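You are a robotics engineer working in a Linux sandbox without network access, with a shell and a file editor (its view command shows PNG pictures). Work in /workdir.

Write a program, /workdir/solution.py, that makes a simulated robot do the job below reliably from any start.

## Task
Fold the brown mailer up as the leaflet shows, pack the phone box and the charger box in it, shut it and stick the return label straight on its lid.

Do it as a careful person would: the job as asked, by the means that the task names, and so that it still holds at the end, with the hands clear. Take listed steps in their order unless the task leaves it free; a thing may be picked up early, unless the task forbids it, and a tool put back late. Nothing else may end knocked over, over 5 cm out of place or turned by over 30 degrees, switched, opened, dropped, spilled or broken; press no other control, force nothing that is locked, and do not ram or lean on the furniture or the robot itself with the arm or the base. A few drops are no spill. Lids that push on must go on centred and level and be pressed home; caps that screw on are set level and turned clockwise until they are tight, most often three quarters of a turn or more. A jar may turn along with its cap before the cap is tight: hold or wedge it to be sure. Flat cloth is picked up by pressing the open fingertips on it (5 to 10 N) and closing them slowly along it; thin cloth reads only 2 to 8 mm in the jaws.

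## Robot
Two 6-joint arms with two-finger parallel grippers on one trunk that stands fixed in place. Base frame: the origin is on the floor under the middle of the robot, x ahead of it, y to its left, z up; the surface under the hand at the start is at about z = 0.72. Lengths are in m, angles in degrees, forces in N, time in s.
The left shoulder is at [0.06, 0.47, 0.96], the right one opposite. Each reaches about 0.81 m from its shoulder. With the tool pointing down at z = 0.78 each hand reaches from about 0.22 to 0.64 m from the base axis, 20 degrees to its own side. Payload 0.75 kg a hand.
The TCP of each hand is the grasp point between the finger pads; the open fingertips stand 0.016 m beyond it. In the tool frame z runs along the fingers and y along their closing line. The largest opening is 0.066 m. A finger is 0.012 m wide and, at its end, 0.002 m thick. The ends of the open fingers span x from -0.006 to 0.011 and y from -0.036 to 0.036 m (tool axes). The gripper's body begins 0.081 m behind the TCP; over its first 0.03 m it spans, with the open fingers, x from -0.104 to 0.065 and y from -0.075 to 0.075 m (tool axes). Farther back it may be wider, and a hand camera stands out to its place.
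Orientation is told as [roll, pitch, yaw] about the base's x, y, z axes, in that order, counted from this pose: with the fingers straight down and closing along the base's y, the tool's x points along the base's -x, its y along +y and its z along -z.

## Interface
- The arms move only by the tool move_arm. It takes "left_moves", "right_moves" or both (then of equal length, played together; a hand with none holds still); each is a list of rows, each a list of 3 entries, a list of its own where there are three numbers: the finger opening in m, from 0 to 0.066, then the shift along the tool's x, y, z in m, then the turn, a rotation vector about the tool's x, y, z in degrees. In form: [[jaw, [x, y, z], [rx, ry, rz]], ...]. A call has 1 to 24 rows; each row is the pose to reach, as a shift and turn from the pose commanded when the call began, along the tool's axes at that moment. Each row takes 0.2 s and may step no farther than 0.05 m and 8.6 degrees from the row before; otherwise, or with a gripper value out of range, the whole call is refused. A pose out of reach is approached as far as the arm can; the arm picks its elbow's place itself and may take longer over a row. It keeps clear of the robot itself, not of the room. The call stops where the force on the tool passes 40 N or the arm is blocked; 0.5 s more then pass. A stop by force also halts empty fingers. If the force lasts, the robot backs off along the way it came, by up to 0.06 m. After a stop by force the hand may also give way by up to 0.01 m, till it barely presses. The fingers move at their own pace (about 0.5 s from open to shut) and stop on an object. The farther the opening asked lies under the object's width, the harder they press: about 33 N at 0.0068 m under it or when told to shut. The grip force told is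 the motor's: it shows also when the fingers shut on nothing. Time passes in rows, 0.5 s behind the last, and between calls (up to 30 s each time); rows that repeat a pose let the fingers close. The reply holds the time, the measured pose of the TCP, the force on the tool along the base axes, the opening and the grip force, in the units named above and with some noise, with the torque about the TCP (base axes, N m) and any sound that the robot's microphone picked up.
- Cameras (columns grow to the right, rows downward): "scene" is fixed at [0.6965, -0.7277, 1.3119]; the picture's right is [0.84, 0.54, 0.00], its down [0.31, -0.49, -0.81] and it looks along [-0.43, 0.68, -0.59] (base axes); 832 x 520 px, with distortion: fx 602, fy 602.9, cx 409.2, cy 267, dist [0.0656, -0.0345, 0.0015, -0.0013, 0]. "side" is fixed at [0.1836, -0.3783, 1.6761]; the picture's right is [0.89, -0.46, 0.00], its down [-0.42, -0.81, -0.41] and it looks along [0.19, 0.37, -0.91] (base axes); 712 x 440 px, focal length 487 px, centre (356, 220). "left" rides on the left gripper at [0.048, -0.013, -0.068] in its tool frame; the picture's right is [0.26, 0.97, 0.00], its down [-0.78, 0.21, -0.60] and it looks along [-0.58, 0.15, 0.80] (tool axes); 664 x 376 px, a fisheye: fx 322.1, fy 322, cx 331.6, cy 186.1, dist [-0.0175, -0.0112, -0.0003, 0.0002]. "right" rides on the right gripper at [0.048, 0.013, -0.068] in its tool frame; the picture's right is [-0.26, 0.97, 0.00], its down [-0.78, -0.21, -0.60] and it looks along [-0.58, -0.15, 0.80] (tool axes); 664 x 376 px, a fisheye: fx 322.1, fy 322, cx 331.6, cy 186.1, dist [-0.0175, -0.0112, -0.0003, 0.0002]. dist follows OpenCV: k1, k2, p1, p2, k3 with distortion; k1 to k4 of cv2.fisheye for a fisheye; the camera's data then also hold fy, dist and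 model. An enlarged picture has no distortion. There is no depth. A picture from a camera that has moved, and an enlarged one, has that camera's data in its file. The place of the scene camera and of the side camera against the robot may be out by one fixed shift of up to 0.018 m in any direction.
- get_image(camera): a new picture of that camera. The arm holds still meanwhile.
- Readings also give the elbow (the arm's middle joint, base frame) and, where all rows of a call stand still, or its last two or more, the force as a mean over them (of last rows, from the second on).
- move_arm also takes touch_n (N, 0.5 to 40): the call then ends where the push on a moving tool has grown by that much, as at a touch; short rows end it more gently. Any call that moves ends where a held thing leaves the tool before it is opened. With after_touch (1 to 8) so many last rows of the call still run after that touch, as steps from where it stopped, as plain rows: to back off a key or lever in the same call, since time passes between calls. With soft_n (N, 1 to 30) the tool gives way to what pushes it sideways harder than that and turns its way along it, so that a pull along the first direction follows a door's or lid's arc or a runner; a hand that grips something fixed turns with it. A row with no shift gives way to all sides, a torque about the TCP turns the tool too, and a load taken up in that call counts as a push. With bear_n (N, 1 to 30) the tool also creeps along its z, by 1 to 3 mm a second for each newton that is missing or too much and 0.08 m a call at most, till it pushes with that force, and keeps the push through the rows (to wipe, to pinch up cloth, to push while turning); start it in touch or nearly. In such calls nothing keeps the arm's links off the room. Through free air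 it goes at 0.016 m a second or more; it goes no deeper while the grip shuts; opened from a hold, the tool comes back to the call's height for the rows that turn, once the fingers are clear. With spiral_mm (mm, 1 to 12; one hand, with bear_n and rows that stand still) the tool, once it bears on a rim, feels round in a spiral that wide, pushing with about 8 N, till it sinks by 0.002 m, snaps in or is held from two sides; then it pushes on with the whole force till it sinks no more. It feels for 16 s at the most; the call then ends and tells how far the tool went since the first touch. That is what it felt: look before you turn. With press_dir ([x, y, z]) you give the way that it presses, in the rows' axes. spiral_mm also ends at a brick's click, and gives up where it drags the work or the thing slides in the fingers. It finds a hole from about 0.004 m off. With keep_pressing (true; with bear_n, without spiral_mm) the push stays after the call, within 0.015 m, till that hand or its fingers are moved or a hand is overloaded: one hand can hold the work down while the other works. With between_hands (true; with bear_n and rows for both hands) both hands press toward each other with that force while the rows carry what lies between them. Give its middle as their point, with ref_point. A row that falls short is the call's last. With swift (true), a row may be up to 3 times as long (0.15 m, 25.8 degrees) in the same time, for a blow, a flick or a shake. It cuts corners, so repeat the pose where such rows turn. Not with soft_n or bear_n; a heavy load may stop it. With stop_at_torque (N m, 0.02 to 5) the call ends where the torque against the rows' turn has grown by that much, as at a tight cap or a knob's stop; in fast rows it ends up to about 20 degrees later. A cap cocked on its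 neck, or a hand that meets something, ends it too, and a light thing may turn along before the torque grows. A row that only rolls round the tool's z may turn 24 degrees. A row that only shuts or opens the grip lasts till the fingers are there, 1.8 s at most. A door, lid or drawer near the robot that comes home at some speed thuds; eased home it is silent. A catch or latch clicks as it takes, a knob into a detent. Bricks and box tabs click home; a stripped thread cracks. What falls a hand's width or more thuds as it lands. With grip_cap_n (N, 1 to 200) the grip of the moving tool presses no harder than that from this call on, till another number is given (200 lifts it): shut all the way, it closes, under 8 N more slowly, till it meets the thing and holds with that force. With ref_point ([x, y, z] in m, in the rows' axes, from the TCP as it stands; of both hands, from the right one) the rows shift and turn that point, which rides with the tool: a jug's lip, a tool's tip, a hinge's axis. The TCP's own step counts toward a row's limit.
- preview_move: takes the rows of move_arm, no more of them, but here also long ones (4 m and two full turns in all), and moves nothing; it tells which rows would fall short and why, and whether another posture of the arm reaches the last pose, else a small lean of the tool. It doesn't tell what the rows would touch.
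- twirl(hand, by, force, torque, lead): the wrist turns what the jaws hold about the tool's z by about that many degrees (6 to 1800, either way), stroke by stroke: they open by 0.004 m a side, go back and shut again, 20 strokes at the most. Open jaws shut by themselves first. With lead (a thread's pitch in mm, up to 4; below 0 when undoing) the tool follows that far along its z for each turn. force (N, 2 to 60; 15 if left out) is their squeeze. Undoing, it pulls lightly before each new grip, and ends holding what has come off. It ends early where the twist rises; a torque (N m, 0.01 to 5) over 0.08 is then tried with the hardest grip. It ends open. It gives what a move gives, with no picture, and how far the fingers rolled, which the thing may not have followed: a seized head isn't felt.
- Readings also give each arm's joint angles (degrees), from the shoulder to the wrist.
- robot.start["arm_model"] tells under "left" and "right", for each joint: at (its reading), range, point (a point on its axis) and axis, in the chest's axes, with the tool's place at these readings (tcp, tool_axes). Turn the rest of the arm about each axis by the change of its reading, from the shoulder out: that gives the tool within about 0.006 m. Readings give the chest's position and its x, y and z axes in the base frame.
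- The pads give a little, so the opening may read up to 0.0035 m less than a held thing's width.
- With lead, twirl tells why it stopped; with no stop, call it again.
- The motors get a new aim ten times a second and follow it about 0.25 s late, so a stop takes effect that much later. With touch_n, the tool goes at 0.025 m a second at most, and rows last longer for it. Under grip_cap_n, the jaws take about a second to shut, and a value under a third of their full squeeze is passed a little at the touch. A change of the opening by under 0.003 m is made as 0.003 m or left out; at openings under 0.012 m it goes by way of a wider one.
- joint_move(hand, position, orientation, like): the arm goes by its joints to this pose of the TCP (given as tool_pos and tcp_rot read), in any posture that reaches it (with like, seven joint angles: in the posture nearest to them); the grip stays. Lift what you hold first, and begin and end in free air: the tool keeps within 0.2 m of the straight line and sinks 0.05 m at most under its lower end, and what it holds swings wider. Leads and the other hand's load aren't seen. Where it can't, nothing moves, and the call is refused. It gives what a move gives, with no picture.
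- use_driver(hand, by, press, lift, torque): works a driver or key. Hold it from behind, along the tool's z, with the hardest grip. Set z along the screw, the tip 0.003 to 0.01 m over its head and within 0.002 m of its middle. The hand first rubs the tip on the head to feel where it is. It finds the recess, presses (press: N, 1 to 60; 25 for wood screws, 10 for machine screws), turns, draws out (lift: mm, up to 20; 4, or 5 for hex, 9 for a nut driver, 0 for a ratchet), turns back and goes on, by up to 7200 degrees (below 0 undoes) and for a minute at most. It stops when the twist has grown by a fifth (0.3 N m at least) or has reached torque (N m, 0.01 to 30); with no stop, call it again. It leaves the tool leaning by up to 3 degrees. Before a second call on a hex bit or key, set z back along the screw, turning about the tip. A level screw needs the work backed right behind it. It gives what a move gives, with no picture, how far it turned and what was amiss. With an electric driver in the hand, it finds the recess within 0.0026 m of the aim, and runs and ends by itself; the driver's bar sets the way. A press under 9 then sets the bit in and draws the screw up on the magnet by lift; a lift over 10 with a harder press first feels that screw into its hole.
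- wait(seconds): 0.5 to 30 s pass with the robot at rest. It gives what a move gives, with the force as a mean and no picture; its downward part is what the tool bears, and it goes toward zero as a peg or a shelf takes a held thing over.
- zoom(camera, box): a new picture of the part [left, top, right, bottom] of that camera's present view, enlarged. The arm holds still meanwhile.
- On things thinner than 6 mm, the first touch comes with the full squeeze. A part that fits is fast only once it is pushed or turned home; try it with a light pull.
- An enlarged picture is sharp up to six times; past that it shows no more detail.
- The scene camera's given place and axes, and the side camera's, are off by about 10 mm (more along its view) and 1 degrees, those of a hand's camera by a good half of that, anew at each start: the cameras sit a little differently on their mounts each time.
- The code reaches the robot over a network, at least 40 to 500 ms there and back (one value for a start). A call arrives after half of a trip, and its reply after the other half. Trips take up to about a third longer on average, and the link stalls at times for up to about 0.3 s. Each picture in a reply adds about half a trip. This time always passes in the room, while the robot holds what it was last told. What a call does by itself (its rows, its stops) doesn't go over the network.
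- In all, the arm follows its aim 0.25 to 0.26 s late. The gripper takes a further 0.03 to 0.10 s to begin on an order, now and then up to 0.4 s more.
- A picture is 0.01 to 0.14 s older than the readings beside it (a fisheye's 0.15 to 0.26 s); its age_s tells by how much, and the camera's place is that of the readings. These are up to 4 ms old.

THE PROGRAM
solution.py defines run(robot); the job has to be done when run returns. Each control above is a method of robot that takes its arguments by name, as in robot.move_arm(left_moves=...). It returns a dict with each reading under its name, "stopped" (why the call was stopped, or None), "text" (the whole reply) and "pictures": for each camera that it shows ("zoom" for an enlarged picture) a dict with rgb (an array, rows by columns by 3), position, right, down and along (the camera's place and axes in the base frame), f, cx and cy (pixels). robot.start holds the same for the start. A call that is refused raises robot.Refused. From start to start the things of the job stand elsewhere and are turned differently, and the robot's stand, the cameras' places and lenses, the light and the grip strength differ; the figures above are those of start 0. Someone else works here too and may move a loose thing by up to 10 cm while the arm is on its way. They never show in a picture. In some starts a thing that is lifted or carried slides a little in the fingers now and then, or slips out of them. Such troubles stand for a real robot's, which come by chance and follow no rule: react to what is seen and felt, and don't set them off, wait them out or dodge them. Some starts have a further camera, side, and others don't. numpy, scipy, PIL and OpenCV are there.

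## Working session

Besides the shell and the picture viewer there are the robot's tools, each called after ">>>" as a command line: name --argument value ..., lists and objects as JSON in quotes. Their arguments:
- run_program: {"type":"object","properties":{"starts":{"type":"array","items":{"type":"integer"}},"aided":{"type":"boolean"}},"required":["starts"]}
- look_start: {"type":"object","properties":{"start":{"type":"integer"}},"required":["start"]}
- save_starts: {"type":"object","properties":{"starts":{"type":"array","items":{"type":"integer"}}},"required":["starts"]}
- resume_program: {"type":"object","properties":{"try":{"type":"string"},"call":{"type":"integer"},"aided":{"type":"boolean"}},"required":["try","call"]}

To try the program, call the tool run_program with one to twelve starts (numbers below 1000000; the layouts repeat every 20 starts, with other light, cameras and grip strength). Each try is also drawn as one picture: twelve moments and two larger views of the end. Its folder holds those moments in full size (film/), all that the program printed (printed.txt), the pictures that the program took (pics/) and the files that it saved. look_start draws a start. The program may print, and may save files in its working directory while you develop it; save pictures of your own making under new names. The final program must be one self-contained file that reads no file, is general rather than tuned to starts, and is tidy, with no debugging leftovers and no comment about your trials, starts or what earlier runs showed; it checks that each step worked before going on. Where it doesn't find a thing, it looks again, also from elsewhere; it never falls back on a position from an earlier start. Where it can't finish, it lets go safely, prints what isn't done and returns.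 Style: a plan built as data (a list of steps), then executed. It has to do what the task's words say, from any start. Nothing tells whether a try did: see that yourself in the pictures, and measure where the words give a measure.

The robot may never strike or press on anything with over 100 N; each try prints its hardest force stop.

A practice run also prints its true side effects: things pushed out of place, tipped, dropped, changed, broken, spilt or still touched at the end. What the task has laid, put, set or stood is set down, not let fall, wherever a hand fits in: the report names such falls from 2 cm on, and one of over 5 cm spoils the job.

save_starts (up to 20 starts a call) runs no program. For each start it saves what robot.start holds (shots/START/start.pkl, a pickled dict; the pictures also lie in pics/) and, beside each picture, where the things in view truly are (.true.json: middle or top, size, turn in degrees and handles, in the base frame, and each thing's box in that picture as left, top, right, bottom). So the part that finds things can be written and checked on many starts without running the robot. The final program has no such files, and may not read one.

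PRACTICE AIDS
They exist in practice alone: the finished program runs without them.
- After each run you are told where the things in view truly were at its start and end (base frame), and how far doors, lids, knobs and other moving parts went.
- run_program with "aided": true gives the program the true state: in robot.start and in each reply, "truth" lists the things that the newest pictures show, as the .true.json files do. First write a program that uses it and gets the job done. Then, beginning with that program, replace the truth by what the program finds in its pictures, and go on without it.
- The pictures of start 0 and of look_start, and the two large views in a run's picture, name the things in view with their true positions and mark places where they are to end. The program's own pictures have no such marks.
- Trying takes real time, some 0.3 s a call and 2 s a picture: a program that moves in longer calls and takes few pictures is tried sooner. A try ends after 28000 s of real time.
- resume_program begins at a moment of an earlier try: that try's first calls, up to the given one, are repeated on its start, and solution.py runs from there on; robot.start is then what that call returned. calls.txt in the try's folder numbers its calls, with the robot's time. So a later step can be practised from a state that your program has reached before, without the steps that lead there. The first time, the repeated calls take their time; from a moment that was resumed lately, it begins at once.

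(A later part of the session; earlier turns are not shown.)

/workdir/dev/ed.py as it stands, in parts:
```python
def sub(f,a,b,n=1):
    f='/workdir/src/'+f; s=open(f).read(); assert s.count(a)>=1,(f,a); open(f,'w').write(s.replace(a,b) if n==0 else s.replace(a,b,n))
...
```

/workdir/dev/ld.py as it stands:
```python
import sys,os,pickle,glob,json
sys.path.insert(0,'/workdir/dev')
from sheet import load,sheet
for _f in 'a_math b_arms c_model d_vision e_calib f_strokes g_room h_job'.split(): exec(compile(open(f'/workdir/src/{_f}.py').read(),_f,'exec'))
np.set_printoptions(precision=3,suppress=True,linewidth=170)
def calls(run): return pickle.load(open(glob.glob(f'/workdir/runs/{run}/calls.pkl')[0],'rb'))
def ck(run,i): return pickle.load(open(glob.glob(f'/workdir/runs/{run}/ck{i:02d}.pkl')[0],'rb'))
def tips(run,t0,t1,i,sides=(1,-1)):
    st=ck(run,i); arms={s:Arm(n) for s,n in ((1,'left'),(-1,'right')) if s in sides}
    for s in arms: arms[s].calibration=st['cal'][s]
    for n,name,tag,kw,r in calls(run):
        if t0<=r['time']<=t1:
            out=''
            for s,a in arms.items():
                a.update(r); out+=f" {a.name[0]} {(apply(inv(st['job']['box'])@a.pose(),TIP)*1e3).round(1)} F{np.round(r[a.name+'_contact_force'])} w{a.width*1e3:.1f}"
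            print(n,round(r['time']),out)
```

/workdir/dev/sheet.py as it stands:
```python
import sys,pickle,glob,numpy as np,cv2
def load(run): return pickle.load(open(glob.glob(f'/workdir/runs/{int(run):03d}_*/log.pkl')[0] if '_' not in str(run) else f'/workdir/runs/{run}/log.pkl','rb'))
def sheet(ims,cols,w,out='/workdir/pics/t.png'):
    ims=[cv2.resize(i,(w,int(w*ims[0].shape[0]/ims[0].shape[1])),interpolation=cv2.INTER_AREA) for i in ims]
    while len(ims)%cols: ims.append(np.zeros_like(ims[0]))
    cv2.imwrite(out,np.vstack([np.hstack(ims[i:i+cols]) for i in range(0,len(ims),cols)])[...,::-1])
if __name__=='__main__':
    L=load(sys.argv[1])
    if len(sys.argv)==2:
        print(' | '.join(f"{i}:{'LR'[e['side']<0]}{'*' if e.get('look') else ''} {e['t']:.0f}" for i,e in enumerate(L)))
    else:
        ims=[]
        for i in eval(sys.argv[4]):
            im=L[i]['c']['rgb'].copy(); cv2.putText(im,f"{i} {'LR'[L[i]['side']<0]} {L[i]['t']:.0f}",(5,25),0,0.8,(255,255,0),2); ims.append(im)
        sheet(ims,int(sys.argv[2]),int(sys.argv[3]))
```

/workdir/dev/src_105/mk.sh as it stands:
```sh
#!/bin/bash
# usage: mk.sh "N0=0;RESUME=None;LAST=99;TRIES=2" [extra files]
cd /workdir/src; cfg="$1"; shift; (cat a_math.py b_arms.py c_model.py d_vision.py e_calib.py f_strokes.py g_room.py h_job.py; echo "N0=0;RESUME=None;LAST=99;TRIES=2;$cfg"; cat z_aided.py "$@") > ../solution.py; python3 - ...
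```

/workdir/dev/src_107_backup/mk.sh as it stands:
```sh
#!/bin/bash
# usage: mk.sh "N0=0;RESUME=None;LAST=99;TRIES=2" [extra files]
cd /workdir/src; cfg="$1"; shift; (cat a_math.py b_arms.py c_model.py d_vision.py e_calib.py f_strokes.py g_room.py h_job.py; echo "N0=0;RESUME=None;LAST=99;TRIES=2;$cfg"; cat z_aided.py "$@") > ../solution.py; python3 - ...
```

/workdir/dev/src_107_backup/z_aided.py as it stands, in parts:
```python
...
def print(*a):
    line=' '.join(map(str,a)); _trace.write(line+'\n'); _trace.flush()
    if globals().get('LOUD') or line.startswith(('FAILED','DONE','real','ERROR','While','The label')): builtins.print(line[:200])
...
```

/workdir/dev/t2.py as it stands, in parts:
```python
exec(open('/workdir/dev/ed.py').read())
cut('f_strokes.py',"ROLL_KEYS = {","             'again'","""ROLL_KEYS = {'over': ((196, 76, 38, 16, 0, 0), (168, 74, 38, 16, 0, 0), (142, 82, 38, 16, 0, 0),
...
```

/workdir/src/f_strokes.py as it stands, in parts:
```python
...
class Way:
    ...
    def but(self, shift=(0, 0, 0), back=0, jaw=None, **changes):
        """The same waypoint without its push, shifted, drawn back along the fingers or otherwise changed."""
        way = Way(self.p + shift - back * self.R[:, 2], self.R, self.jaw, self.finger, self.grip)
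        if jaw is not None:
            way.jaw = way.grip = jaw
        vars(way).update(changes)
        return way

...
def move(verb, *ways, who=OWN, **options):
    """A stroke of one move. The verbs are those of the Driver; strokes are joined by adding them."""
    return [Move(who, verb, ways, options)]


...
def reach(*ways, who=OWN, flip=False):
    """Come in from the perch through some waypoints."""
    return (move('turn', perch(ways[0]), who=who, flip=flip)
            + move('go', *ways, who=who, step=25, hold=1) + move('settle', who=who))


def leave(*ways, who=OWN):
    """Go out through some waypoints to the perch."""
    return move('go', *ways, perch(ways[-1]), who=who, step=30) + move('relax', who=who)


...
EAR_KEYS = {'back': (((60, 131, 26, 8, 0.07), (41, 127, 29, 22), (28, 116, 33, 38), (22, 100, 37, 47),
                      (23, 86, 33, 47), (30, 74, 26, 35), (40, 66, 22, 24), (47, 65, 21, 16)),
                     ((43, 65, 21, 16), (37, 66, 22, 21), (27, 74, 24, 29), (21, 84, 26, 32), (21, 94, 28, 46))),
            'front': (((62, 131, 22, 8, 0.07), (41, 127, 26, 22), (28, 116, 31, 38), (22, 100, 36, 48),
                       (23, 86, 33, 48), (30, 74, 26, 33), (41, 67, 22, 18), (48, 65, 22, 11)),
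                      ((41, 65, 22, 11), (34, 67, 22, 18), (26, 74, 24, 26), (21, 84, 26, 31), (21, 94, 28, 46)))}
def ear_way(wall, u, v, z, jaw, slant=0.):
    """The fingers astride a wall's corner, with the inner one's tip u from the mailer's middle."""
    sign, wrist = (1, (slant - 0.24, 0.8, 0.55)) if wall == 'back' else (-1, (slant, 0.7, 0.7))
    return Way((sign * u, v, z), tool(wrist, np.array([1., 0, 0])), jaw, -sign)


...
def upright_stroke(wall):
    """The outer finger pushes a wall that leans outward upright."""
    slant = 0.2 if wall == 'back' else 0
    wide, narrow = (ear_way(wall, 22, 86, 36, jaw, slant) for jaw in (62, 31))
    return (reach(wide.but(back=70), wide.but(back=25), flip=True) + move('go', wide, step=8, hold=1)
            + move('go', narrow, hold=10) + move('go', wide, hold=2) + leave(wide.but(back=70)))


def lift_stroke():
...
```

```bash
cd /workdir/src; python3 - <<'E'
exec(open('/workdir/dev/ed.py').read())
sub('f_strokes.py','''    wide, narrow = (ear_way(wall, 22, 86, 36, jaw, slant) for jaw in (62, 31))
    return (reach(wide.but(back=70), wide.but(back=25), flip=True) + move('go', wide, step=8, hold=1)
            + move('go', narrow, hold=10) + move('go', wide, hold=2) + leave(wide.but(back=70)))
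''','''    wide, narrow = (ear_way(wall, 22, 86, 36, jaw, slant) for jaw in (62, 31))
    free = ear_way(wall, *EAR_KEYS[wall][1][-1])
    return (reach(wide.but(back=70), wide.but(back=25), flip=True) + move('go', wide, step=8, hold=1)
            + move('go', narrow, hold=10) + move('go', free, step=3) + leave(free.but(back=70)))
''')
E
./mk.sh "RESUME=[('117_start227',8),('108_start218',8)];LAST=9;TRIES=1"; grep -n "^8 " ../runs/117_start227/trace.txt ../runs/108_start218/trace.txt
```

```text
../runs/117_start227/trace.txt:49:8 lift the left side @446
../runs/108_start218/trace.txt:53:8 lift the left side @432
```

>>> resume_program --try "117_start227" --call 446 --aided true

```text
start 227: the program ran to its end; ended at 1028 s after 103 calls; force stops 0; side effects: none; picture: runs/121_start227/film.png
truly, at the start (base frame, m): brown mailer middle [0.357, 0.071, 0.721], turned -106.0 degrees; phone box middle [0.569, 0.298, 0.729], turned 69.0 degrees; brown mailer inside top [0.361, 0.07, 0.723], turned -106.0 degrees; charger box middle [0.314, 0.309, 0.729], turned -54.0 degrees; return label middle [0.478, -0.252, 0.795], turned -70.0 degrees; brown mailer left inner wall middle [0.412, 0.257, 0.721], turned to 0.0 degrees (shut 90.0, open 0.0); brown mailer right outer wall middle [0.321, -0.051, 0.721], turned to -0.0 degrees (shut 90.0, open 0.0); brown mailer right wall top middle [0.312, -0.083, 0.721], turned to 0.0 degrees (shut 90.0, open 0.0); brown mailer right back ear middle [0.405, -0.067, 0.721], turned to 0.0 degrees (shut 90.0, open 0.0); brown mailer left wall top middle [0.403, 0.226, 0.721], turned to 0.0 degrees (shut 90.0, open 0.0); brown mailer right inner wall middle [0.303, -0.114, 0.721], turned to 0.0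 degrees (shut 90.0, open 0.0); brown mailer right front ear middle [0.242, -0.02, 0.721], turned to -0.0 degrees (shut 90.0, open 0.0); brown mailer back wall middle [0.44, 0.047, 0.721], turned to -0.0 degrees (shut 90.0, open 0.0); brown mailer left outer wall middle [0.394, 0.194, 0.721], turned to -0.0 degrees (shut 90.0, open 0.0); brown mailer front wall middle [0.275, 0.096, 0.721], turned to 0.0 degrees (shut 90.0, open 0.0); brown mailer right lid wing middle [0.491, -0.081, 0.721], turned to 0.0 degrees (shut 90.0, open 0.0)
truly, at the end (base frame, m): brown mailer middle [0.363, -0.035, 0.721], turned -111.0 degrees; phone box middle [0.569, 0.298, 0.729], turned 69.0 degrees; brown mailer inside top [0.367, -0.037, 0.723], turned -111.0 degrees; charger box middle [0.314, 0.309, 0.729], turned -54.0 degrees; return label middle [0.478, -0.252, 0.795], turned -70.0 degrees; brown mailer right lid wing middle [0.392, -0.163, 0.835], turned to 0.9 degrees (shut 90.0, open 0.0); brown mailer left wall top middle [0.411, 0.091, 0.771], turned to 39.9 degrees (shut 90.0, open 0.0); brown mailer right inner wall middle [0.294, -0.215, 0.728], turned to 11.3 degrees (shut 90.0, open 0.0); brown mailer left inner wall middle [0.402, 0.065, 0.784], turned to 70.3 degrees (shut 90.0, open 0.0); brown mailer left lid wing middle [0.47, 0.04, 0.835], turned to 1.0 degrees (shut 90.0, open 0.0); blue battery cover middle [0.325, -0.36, 0.724], turned -90.0 degrees; brown mailer right wall top middle [0.306, -0.186, 0.722], turned to -0.3 degrees (shut 90.0, open 0.0); brown mailer left outer wall middle [0.405, 0.074, 0.745], turned to 51.4 degrees (shut 90.0, open 0.0); brown mailer right back ear middle [0.362, -0.138, 0.753], turned to 86.5 degrees (shut 90.0, open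 0.0); brown mailer left front ear middle [0.365, 0.066, 0.752], turned to 89.0 degrees (shut 90.0, open 0.0); silver charging socket middle [0.405, -0.355, 0.722], turned -90.0 degrees
truly, parts that move: brown mailer left inner wall turns from 90 (shut) to 0 (open) degrees: 0 at the start, 0 to 119.9 on the way, 70.3 at the end; brown mailer right outer wall turns from 90 (shut) to 0 (open) degrees: -0 at the start, -3.1 to 1.3 on the way, 0.4 at the end; brown mailer right wall top turns from 90 (shut) to 0 (open) degrees: 0 at the start, -0.3 to 8.4 on the way, -0.3 at the end; brown mailer right back ear turns from 90 (shut) to 0 (open) degrees: 0 at the start, -14.6 to 167.5 on the way, 86.5 at the end; brown mailer left wall top turns from 90 (shut) to 0 (open) degrees: 0 at the start, 0 to 70.4 on the way, 39.9 at the end; brown mailer right inner wall turns from 90 (shut) to 0 (open) degrees: 0 at the start, -0.1 to 31.8 on the way, 11.3 at the end; brown mailer right front ear turns from 90 (shut) to 0 (open) degrees: -0 at the start, -0 to 167 on the way, 85.4 at the end; brown mailer back wall turns from 90 (shut) to 0 (open) degrees: -0 at the start, -0.5 to 92.4 on the way, 82.1 at the end
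While trying to roll the left side over: the inner wall has not stayed down
FAILED roll the left side over
real 124
```

```bash
cd /workdir; for r in $(ls runs | tail -1); do echo $r; grep -v plan runs/$r/trace.txt | cut -c1-160 ; done; python3 - <<'E'
exec(open('/workdir/dev/ld.py').read())
run=sorted(os.listdir('/workdir/runs'))[-1]
print([round(e['angles']['back'],1) for e in load(run) if e.get('look') and e['side']==1])
E
```

```text
121_start227
8 lift the left side @447
  868s #0  | moved [0 1] 0 
  922s #2 back=80 front_earL=92 outerL=44 innerL=15 | moved [0 2] 0 
9 roll the left side over @501
  1016s #4 front_earL=88 outerL=54 topL=22 innerL=85 | moved [1 2] 0  topL!40 innerL!70
While trying to roll the left side over: the inner wall has not stayed down
    at [('roll_side', 1999)] call 541 t 1016 #6
  1027s #8  | moved [0 0] 0  topL!40 innerL!70
FAILED roll the left side over
settles [1.  1.3 0.8]
real 124
[np.float64(84.0), np.float64(80.0), np.float64(83.0), np.float64(83.0)]
```

```bash
cd /workdir; ls runs | tail -3; diff -r src dev/src_107_backup | grep -v pycache | head -30; md5sum dev/solution_107.py; sed -n '/^def lean/,/^def at_tip/p' src/a_math.py; sed -n '/^def tool/,/^$/p' src/a_math.py; sed -n '/def fold_wings/,/^def run/p' src/h_job.py | sed -n '1,22p'; sed -n '/def carry_out/,/^Step/p' src/h_job.py
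```

```text
119_start227
120_start227
121_start227
diff -r src/f_strokes.py dev/src_107_backup/f_strokes.py
222d221
<     free = ear_way(wall, *EAR_KEYS[wall][1][-1])
224c223
<             + move('go', narrow, hold=10) + move('go', free, step=3) + leave(free.but(back=70)))
---
>             + move('go', narrow, hold=10) + move('go', wide, hold=2) + leave(wide.but(back=70)))
240c239
<                       (81, 72, 33, 42, -3, 5), (81, 63, 30, 33, -2, 8)),
---
>                       (81, 72, 33, 42, -3, 5), (81, 63, 30, 33, -2, 8), (82, 57, 27, 27, -1, 10)),
84497c6ef670a178d3438858191bcc79  dev/solution_107.py
def lean(u=0, v=0, spin=0):
    """A hand leaning toward +v, then toward +u. At spin 0 it closes along v, camera toward -u."""
    return ry(rad(u)) @ rx(-rad(v)) @ rz(rad(spin)) @ DOWN


def tool(wrist, closing):
    """A hand whose wrist lies in one direction and whose fingers close along the other."""
    z = -unit(wrist)
    y = unit(closing - z * (z @ closing))
    return np.c_[np.cross(y, z), y, z]


# ---------------------------------------------------------------- arm kinematics

LIMITS = rad([[-175, 175], [-104, 70], [2, 178], [-175, 175], [-105, 126], [-175, 175]])
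UPPER_ARM, FOREARM, WRIST = np.array([0.0596, 0, 0.3]), 0.3, 0.1997
STIFFNESS = np.array([60., 245., 220., 12., 37., 12.])      # N m per radian
FRICTION = rad([0.25, 0.67, 0.45, 0.15, 0.12, 0.3])         # how far each joint trails its aim


def shoulder(side):
    return np.array([0.06, 0.47 * side, 0.96])


def links(side, q):
    """The tool pose, and a point and the axis of each joint."""
    S, R1 = shoulder(side), rz(-side * q[0])
    R2 = R1 @ ry(q[1])
    R3 = R2 @ ry(q[2])
    R4 = R3 @ rz(-side * q[3])
    R = R4 @ ry(q[4]) @ rz(-side * q[5])
    elbow = S + R2 @ UPPER_ARM
    wrist = elbow + R3[:, 2] * FOREARM
    axes = [-side * UP, R1[:, 1], R1[:, 1], -side * R3[:, 2], R4[:, 1], -side * R[:, 2]]
    points = [S, S, elbow, wrist, wrist, wrist]
    return pose(wrist + R[:, 2] * WRIST, R), np.array(points), np.array(axes)


def fk(side, q):
    return links(side, q)[0]


def jacobian(side, q, offset):
    """How a point of the tool moves with each joint."""
    T, points, axes = links(side, q)
    return np.cross(axes, apply(T, offset) - points).T


def gravity(side, q):
    """The torque of the arm's weight on each joint."""
    T, P, A = links(side, q)
    centres = np.array([(P[1] + P[2]) / 2, (P[2] + P[4]) / 2, apply(T, [0, 0, -0.11])])
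    mass = np.array([[1, 1, 1]] * 2 + [[0, 1, 1]] + [[0, 0, 1]] * 3) * [0.8, 0.9, 0.9]
    arm = centres[None] - P[:, None]
    return -9.81 * (mass * (arm[..., 1] * A[:, :1] - arm[..., 0] * A[:, 1:2])).sum(1)


def sag(side, q):
    """How far each joint gives way to the arm's weight."""
    return rad([0, 0.14, 0.14, 0, 0.1, 0]) * gravity(side, q)


def postures(side, T):
    """Joint angles for a pose, with the wrist bent the usual way and flipped."""
    d = T[:3, 3] - T[:3, 2] * WRIST - shoulder(side)
    azimuth, upper = np.arctan2(d[1], d[0]), norm(UPPER_ARM)
    crook = np.arctan2(UPPER_ARM[0], UPPER_ARM[2])
    bend = np.arccos(np.clip((d @ d - upper ** 2 - FOREARM ** 2) / (2 * upper * FOREARM), -1, 1))
    lift = (np.arctan2(np.hypot(d[0], d[1]), d[2]) - crook
            - np.arctan2(FOREARM * np.sin(bend), upper + FOREARM * np.cos(bend)))
    M = (rz(azimuth) @ ry(lift + bend + crook)).T @ T[:3, :3]
    return [np.array([-side * azimuth, lift, bend + crook,
                      -side * np.arctan2(s * M[1, 2], s * M[0, 2]),
                      s * np.arccos(np.clip(M[2, 2], -1, 1)),
                      -side * np.arctan2(s * M[2, 1], -s * M[2, 0])]) for s in (1, -1)]


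def ik(side, T, near):
    """The joint angles for a pose that lie nearest to the given ones."""
    both = postures(side, T)
    for q in both:
        q[[3, 5]] += 2 * np.pi * np.round((near - q)[[3, 5]] / (2 * np.pi))
    return min(both, key=lambda q: norm(q - near))


def leeway(q):
    """Degrees left before a joint's limit, the stretched elbow or the straight wrist."""
    gaps = deg(np.minimum(q - LIMITS[:, 0], LIMITS[:, 1] - q)) + [0, 0, 0, 7, 0, 5]
    return min(gaps.min(), deg(q[2]) - 22, deg(abs(q[4])) - 5)


def tool(wrist, closing):
    """A hand whose wrist lies in one direction and whose fingers close along the other."""
    z = -unit(wrist)
    y = unit(closing - z * (z @ closing))
    return np.c_[np.cross(y, z), y, z]

    def fold_wings(self):
        """Fold the wings in and lower the lid; a lid that came down without them is raised first."""
        self.make_room([(FINISHING, 1)], FINISH)
        if self.folded(lid=42):
            stroke = held(reopen_stroke(self.angles['lid'], self.angles['tuck']), HOLD_WALL, 20)
            self.work(stroke, 1, lid=33, wingL=85, wingR=85)
        stroke = wing_stroke(*(self.angles[name] for name in ('lid', 'wingL', 'wingR')))
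        self.work(stroke, 1, lid=65, wingL=88, wingR=88)

    def crease_tuck(self):
        """Crease the tuck flap, with the wings in."""
        def stroke():
            return crease_stroke(self.angles['lid'], self.angles['tuck'])

        if not self.wings_in():
            self.fold_wings()
        if not self.wings_in():
            raise Trouble('the wings have not stayed in')
        self.make_room([(held(stroke() + tuck_stroke(), HOLD_WALL, 20), 1)], FINISH)
        self.work(held(stroke(), HOLD_WALL, 20), 1, lid=46, tuck=59)

    def tuck_in(self):
    def carry_out(self, step):
        """Try a step until it is done, and tell whether it is."""
        self.drive.clicks = 0
        for _ in range(step.tries):
            if step.done(self):
                break
            self.expected = {}
            try:
                step.act(self, *step.arguments)
            except (Trouble, self.robot.Refused) as trouble:
                print(f'While trying to {step.title}: {trouble}')
                if not self.back_off():
                    return False
                if 'survey' in self.achieved:
                    self.drive.attempt(self.look, **self.expected)
        return step.done(self)


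Step = namedtuple('Step', 'title act arguments done tries', defaults=(5,))
```

```bash
cd /workdir; md5sum solution.py dev/solution_107.py; ls src dev; wc -l src/*.py; diff -r src dev/src_107_backup | head -60
```

```text
59d0eca4ccca3d75368e893ed215d639  solution.py
84497c6ef670a178d3438858191bcc79  dev/solution_107.py
dev:
a1.py
a2.py
a3.py
a4.py
a5.py
a6.py
a7.py
a8.py
base.py
body.py
cal6.pkl
calib.py
calls.py
chk.py
clk.py
d_vision_old.py
dbg.py
dry.py
e1.py
e2.py
e3.py
e4.py
e5.py
e6.py
e7.py
e8.py
e9.py
ed.py
ends.py
exp.py
fake.py
fk.sh
fr.py
h_job_old.py
hh.py
hh2.py
lay.py
ld.py
lee.py
mk.sh
mkset.py
ml.py
model.py
outl.py
ov.py
p1.py
p2.py
p3.py
p4.py
p5.py
paths.py
q1.py
q2.py
rolls.py
rolls2.py
set
sheet.py
solution_107.py
src_076
src_081
src_090
src_097
src_099
src_105
src_107_backup
steps.py
t1.py
t2.py
top.py
tows.py
util.py
v1.py
v2.py
v2.sh
v3.py
v4.py
v5.py
v6.py
w1.py
w10.py
w2.py
w3.py
w4.py
w5.py
w6.py
w7.py
w8.py
w9.py
x_57.py
x_dwell.py
x_hold.py
x_reopen.py
x_reroll.py
x_tow.py
z_aided_old.py

src:
a_math.py
b_arms.py
c_model.py
d_vision.py
e_calib.py
f_strokes.py
final.sh
g_room.py
h_job.py
mk.sh
z_aided.py
   201 src/a_math.py
   338 src/b_arms.py
    62 src/c_model.py
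   336 src/d_vision.py
    38 src/e_calib.py
   485 src/f_strokes.py
   232 src/g_room.py
   539 src/h_job.py
   127 src/z_aided.py
  2358 total
diff -r src/f_strokes.py dev/src_107_backup/f_strokes.py
222d221
<     free = ear_way(wall, *EAR_KEYS[wall][1][-1])
224c223
<             + move('go', narrow, hold=10) + move('go', free, step=3) + leave(free.but(back=70)))
---
>             + move('go', narrow, hold=10) + move('go', wide, hold=2) + leave(wide.but(back=70)))
240c239
<                       (81, 72, 33, 42, -3, 5), (81, 63, 30, 33, -2, 8)),
---
>                       (81, 72, 33, 42, -3, 5), (81, 63, 30, 33, -2, 8), (82, 57, 27, 27, -1, 10)),
```

```bash
cd /workdir; cat src/g_room.py
```

```text
# ---------------------------------------------------------------- room for the strokes

# Solids of the hand, from (x0, x1, y0, y1) at one distance behind the fingertips to the next.
FINGER = (((-2.5, 7.5, 0, 2), 0), ((-9, 14, 1.5, 11.5), 25), ((-22, 25, 4.5, 31), 75), ((-22, 25, 6, 41), 97))
HAND_BODY = ((((-20, 20, -73, 73), 95), ((-20, 20, -73, 73), 115)),
             (((-32, 32, -32, 32), 115), ((-32, 32, -32, 32), 240)),
             (((-110, -60, -22, 22), 110), ((-110, -25, -22, 22), 155)),
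             (((35, 65, -30, 30), 82), ((25, 65, -30, 30), 115)))
PLATFORM_X, PLATFORM_TOP = 0.186, 134       # the robot's own stand
FAR_X = 0.625                               # the work stays on this side of the leaflets
RIGHT_Y = -0.27                             # and on this side of the bench's right part
CARD_ALLOWANCE = 10                         # the card may come this much nearer to a thing than a hand
CELL, CELLS = 5, 241
Bounds = namedtuple('Bounds', 'right left near')     # within these the table is known to be there and free


def skin(sections, step=9):
    """Points on the surface of a solid, in the tool frame (mm)."""
    points = []
    for (a, near), (b, far) in zip(sections, sections[1:]):
        for t in np.linspace(0, 1, int((far - near) / step) + 2):
            x0, x1, y0, y1 = np.add(a, t * np.subtract(b, a))
            corners = np.array([(x0, y0), (x1, y0), (x1, y1), (x0, y1)])
            ring = np.r_[along(corners, step)[0], np.c_[corners, np.zeros(4)]]
            points.append(ring + [0, 0, 16 - near - t * (far - near)])
    return np.vstack(points)


FINGER_SKIN, BODY_SKIN = skin(FINGER), np.vstack([skin(part) for part in HAND_BODY])


def hand_points(T, jaw):
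    """Points on the surface of a hand at a pose."""
    finger = FINGER_SKIN + [0, jaw / 2, 0]
    return apply(T, np.vstack([finger, finger * [1, -1, 1], BODY_SKIN]) / 1e3)


def stand_gap(T):
    """The gap (mm) that the robot itself reckons between its stand and a hand whose pose reads T."""
    x, _, z = apply(T, BODY_SKIN / 1e3).T
    return np.maximum((x - PLATFORM_X) * 1e3 + 10, (z - TABLE) * 1e3 - PLATFORM_TOP + 7).min()


def card_points(angles):
    """Points on the outlines of the folded panels, in the mailer's frame."""
    frames = fold(angles)
    return np.vstack([apply(frames[name], along(panel.outline, 3.5)[0]) for name, panel in PANELS.items()])


class Thing(namedtuple('Thing', 'pose size')):
    """A block: the pose of its top's middle, and its length, width and height."""

    def rim(self):
        outline = apply(self.pose, along(rectangle(*self.size[:2]), 0.012, 0)[0])
        return np.r_[outline, self.pose[None, :3, 3]][:, :2]

    def height(self):
        return (self.pose[2, 3] - TABLE) * 1e3


class Sweep:
    """The space that a stroke takes up, in the mailer's frame, and the arms' ways through it."""

    def __init__(self, stroke, side, *shapes):
        self.card = np.vstack([np.zeros((0, 3))] + [card_points(angles) for angles in shapes])
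        self.legs, points, commanded = [], [np.zeros((0, 3))], []
        for hand in (1, -1):
            last = None
            for who, verb, ways, options in stroke:
                if hand * side not in who:
                    continue
                if verb == 'turn' or not self.legs:
                    last = None
                    self.legs.append((hand, options.get('flip', False), []))
                for way in ways:
                    T = way.pose(hand)
                    count = int(max(np.divide(apart(last[0], T), (0.012, 8)))) + 1 if last else 1
                    for t in np.arange(1, count + 1) / count:
                        at, jaw = (blend(last[0], T, t), last[1] + t * (way.jaw - last[1])) if last else (T, way.jaw)
                        points.append(hand_points(at, jaw) * 1e3)
                        commanded.append(points[-1] + UP * way.push[2])
                        if t == 1 or round(t * count) % 3 == 0:
                            self.legs[-1][2].append(at)
                    last = T, way.jaw
        self.points, self.maps = np.vstack(points), {}
        everything = np.r_[self.card, self.points]
        raised = np.vstack(commanded + [self.card[self.card[:, 2] > 70] + (CARD_ALLOWANCE, 0, 0)])
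        self.hulls = [cv2.convexHull(np.float32(np.r_[p[p[:, 2] < height, :2], [[0, 0]]]))[:, 0]
                      for p, height in ((raised, PLATFORM_TOP), (everything, 80), (everything, 18))]

    def distances(self, height):
        """A map of the distance (mm) to the nearest swept point below a height."""
        height = round(height)
        if height not in self.maps:
            maps = []
            for points in (self.card, self.points):
                cells = np.clip(points[points[:, 2] < height, :2] / CELL + CELLS / 2, 0, CELLS - 1).astype(int)
                taken = np.zeros((CELLS, CELLS), np.uint8)
                taken[cells[:, 0], cells[:, 1]] = 1
                taken = cv2.morphologyEx(taken, cv2.MORPH_CLOSE, np.ones((3, 3), np.uint8))
                for outline in cv2.findContours(taken, cv2.RETR_EXTERNAL, cv2.CHAIN_APPROX_SIMPLE)[0]:
                    cv2.fillPoly(taken, [outline], 1)
                outside, inside = (cv2.distanceTransform(m, cv2.DIST_L2, 5) for m in (1 - taken, taken))
                maps.append((np.minimum(outside, CELLS) - inside - 0.5) * CELL)
            self.maps[height] = np.minimum(maps[0] + CARD_ALLOWANCE, maps[1])
        return self.maps[height]

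    def clearance(self, places, things):
        """The gap (mm) to the nearest thing for each place (x, y, yaw) of the mailer."""
        x, y, c, s = places[:, :1], places[:, 1:2], np.cos(places[:, 2:]), np.sin(places[:, 2:])
        gap = np.full(len(places), 99.)
        for thing in things:
            dx, dy = thing.rim()[:, 0] - x, thing.rim()[:, 1] - y
            u, v = (np.clip(w * 1e3 / CELL + CELLS / 2, 0, CELLS - 1).astype(int)
                    for w in (c * dx + s * dy, c * dy - s * dx))
            gap = np.minimum(gap, self.distances(thing.height() + 9)[u, v].min(1))
        return gap

    def margins(self, places, bounds):
        """The gaps (mm) left to the robot's stand, to the far limit, and to the right and left bounds."""
        def extent(hull, axis):
            yaw = places[:, 2:] - axis * np.pi / 2
            return places[:, axis, None] * 1e3 + np.cos(yaw) * hull[:, 0] - np.sin(yaw) * hull[:, 1]

        return np.c_[extent(self.hulls[0], 0).min(1) - PLATFORM_X * 1e3, FAR_X * 1e3 - extent(self.hulls[1], 0).max(1),
                     extent(self.hulls[2], 1).min(1) - bounds.right * 1e3, (bounds.left - places[:, 1]) * 1e3 - 110]

    def leeway(self, place, arms):
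        """The least leeway of the joints (degrees) and of the hands (mm) with the mailer at this place."""
        box, least = planar(*place), 99
        for hand, flip, poses in self.legs:
            q = postures(hand, box @ poses[0])[flip]
            to_read = inv(arms[hand].error(q)) @ box
            for T in poses:
                q = ik(hand, to_read @ T, q)
                least = min(least, leeway(q), stand_gap(to_read @ T))
            if least < -5:
                break
        return least


PLACES = np.array([(x, y, rad(yaw)) for x in np.arange(0.27, 0.451, 0.005)
                   for y in np.arange(-0.16, 0.241, 0.01) for yaw in range(-24, 25, 4)])
SHIFTS = np.array(list(product(np.arange(-0.26, 0.2, 0.01), np.arange(-0.08, 0.12, 0.01), [0])))
Choice = namedtuple('Choice', 'cost option place tow')


def span(places, place):
    """How far places lie from another, in mm, a degree counting as two."""
    return norm((places - place) * (1e3, 1e3, 2 * deg(1)), axis=-1)


def shortfall(value, wanted):
    """A cost that begins where a margin is less than wanted, and rises steeply once none is left."""
    return np.maximum(wanted - value, 0) + 10 * np.maximum(-value, 0)


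class Planner:
    """Chooses where on the table the mailer lies for a stroke, and how it is towed there."""

    def __init__(self, arms, things, bounds, errand=None):
        """errand holds the points that a hand passes when it fetches something."""
        self.arms, self.things, self.bounds = arms, things, bounds
        self.errand = None if errand is None else cKDTree(errand)

    def crowding(self, sweep, places):
        """The cost, at each place, of coming near to things and bounds."""
        return (2 * shortfall(sweep.clearance(places, self.things), 22)
                + shortfall(sweep.margins(places, self.bounds), 6) @ (3, 1, 1, 1))

    def strain(self, sweep, place):
        """The cost of coming near to the arms' limits, or into the way of the errand."""
        cost = 4 * shortfall(sweep.leeway(place, self.arms), 7)
        if self.errand:
            cost += 3 * shortfall(self.errand.query(apply(planar(*place), sweep.card / 1e3))[0].min() * 1e3 - 8, 18)
        return cost

    def cost(self, sweep, place, ideal):
        return self.crowding(sweep, place[None])[0] + self.strain(sweep, place) + 0.15 * span(place, ideal)

    def tow(self, tows, start, end):
        """The cost and the index of the best way to tow the mailer from start to end."""
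        path = np.linspace(start, end, 8)
        costs = []
        for sweep in tows:
            margins = sweep.margins(path, self.bounds)
            gaps = np.c_[sweep.clearance(path, self.things) - 12, margins[:, 1:]]
            costs.append(3 * np.maximum(np.minimum(gaps[0], 0) - gaps.min(0), 0).sum()
                         + 3 * shortfall(margins[:, 0].min(), 2)
                         + 4 * shortfall(min(sweep.leeway(place, self.arms) for place in (start, end)), 3))
            if costs[-1] == 0:
                break
        return min(costs), int(np.argmin(costs))

    def best(self, sweeps, tows, now, ideal, fee, handicap):
        """The cheapest choice of a sweep, a place and, if need be, a tow.

        A tow costs a fee, and each sweep a handicap more than the one before.
        """
        best = min(Choice(self.cost(sweep, now, ideal) + handicap * k, k, now, None) for k, sweep in enumerate(sweeps))
        travel = 0.15 * span(PLACES, ideal) + 0.04 * span(PLACES, now) + fee
        for k, sweep in enumerate(sweeps):
            costs = self.crowding(sweep, PLACES) + travel + handicap * k
            tried = []
            for i in np.argsort(costs):
                if costs[i] >= best.cost or len(tried) > 400:
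                    break
                if any(span(PLACES[i], place) < min(excess / 4, 30) for place, excess in tried):
                    continue
                cost = costs[i] + self.strain(sweep, PLACES[i])
                if cost < best.cost:
                    extra, tow = self.tow(tows, now, PLACES[i])
                    cost += extra
                    if cost < best.cost:
                        best = Choice(cost, k, PLACES[i], tow)
                tried.append((PLACES[i], cost - best.cost))
        return best

    def parking(self, thing, lying, now, needs):
        """The cost and the shift that take a thing clear of some (sweep, place) needs, past the mailer as it lies."""
        x, y = thing.pose[0, 3] + SHIFTS[:, 0], thing.rim()[:, 1].max() + SHIFTS[:, 1]
        fine = (x >= self.bounds.near) & (x <= max(thing.pose[0, 3], 0.58)) & (y <= self.bounds.left + 0.002)
        others = cKDTree(np.vstack([other.rim() for other in self.things]))
        wanted = min(lying.clearance(now[None], [thing])[0], CARD_ALLOWANCE + 6)
        for t in np.linspace(0.1, 1, 10):
            fine &= lying.clearance(now - t * SHIFTS, [thing]) >= wanted
            fine &= others.query(thing.rim() + t * SHIFTS[:, None, :2])[0].min(1) > 0.01 + 0.025 * (t == 1)
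        gap = np.min([sweep.clearance(place - SHIFTS, [thing]) for sweep, place in needs], 0)
        costs = np.where(fine, shortfall(gap, 22) + 0.5 * shortfall(gap, 40) + 60 * norm(SHIFTS, axis=1), np.inf)
        return costs.min(), SHIFTS[costs.argmin()]
```

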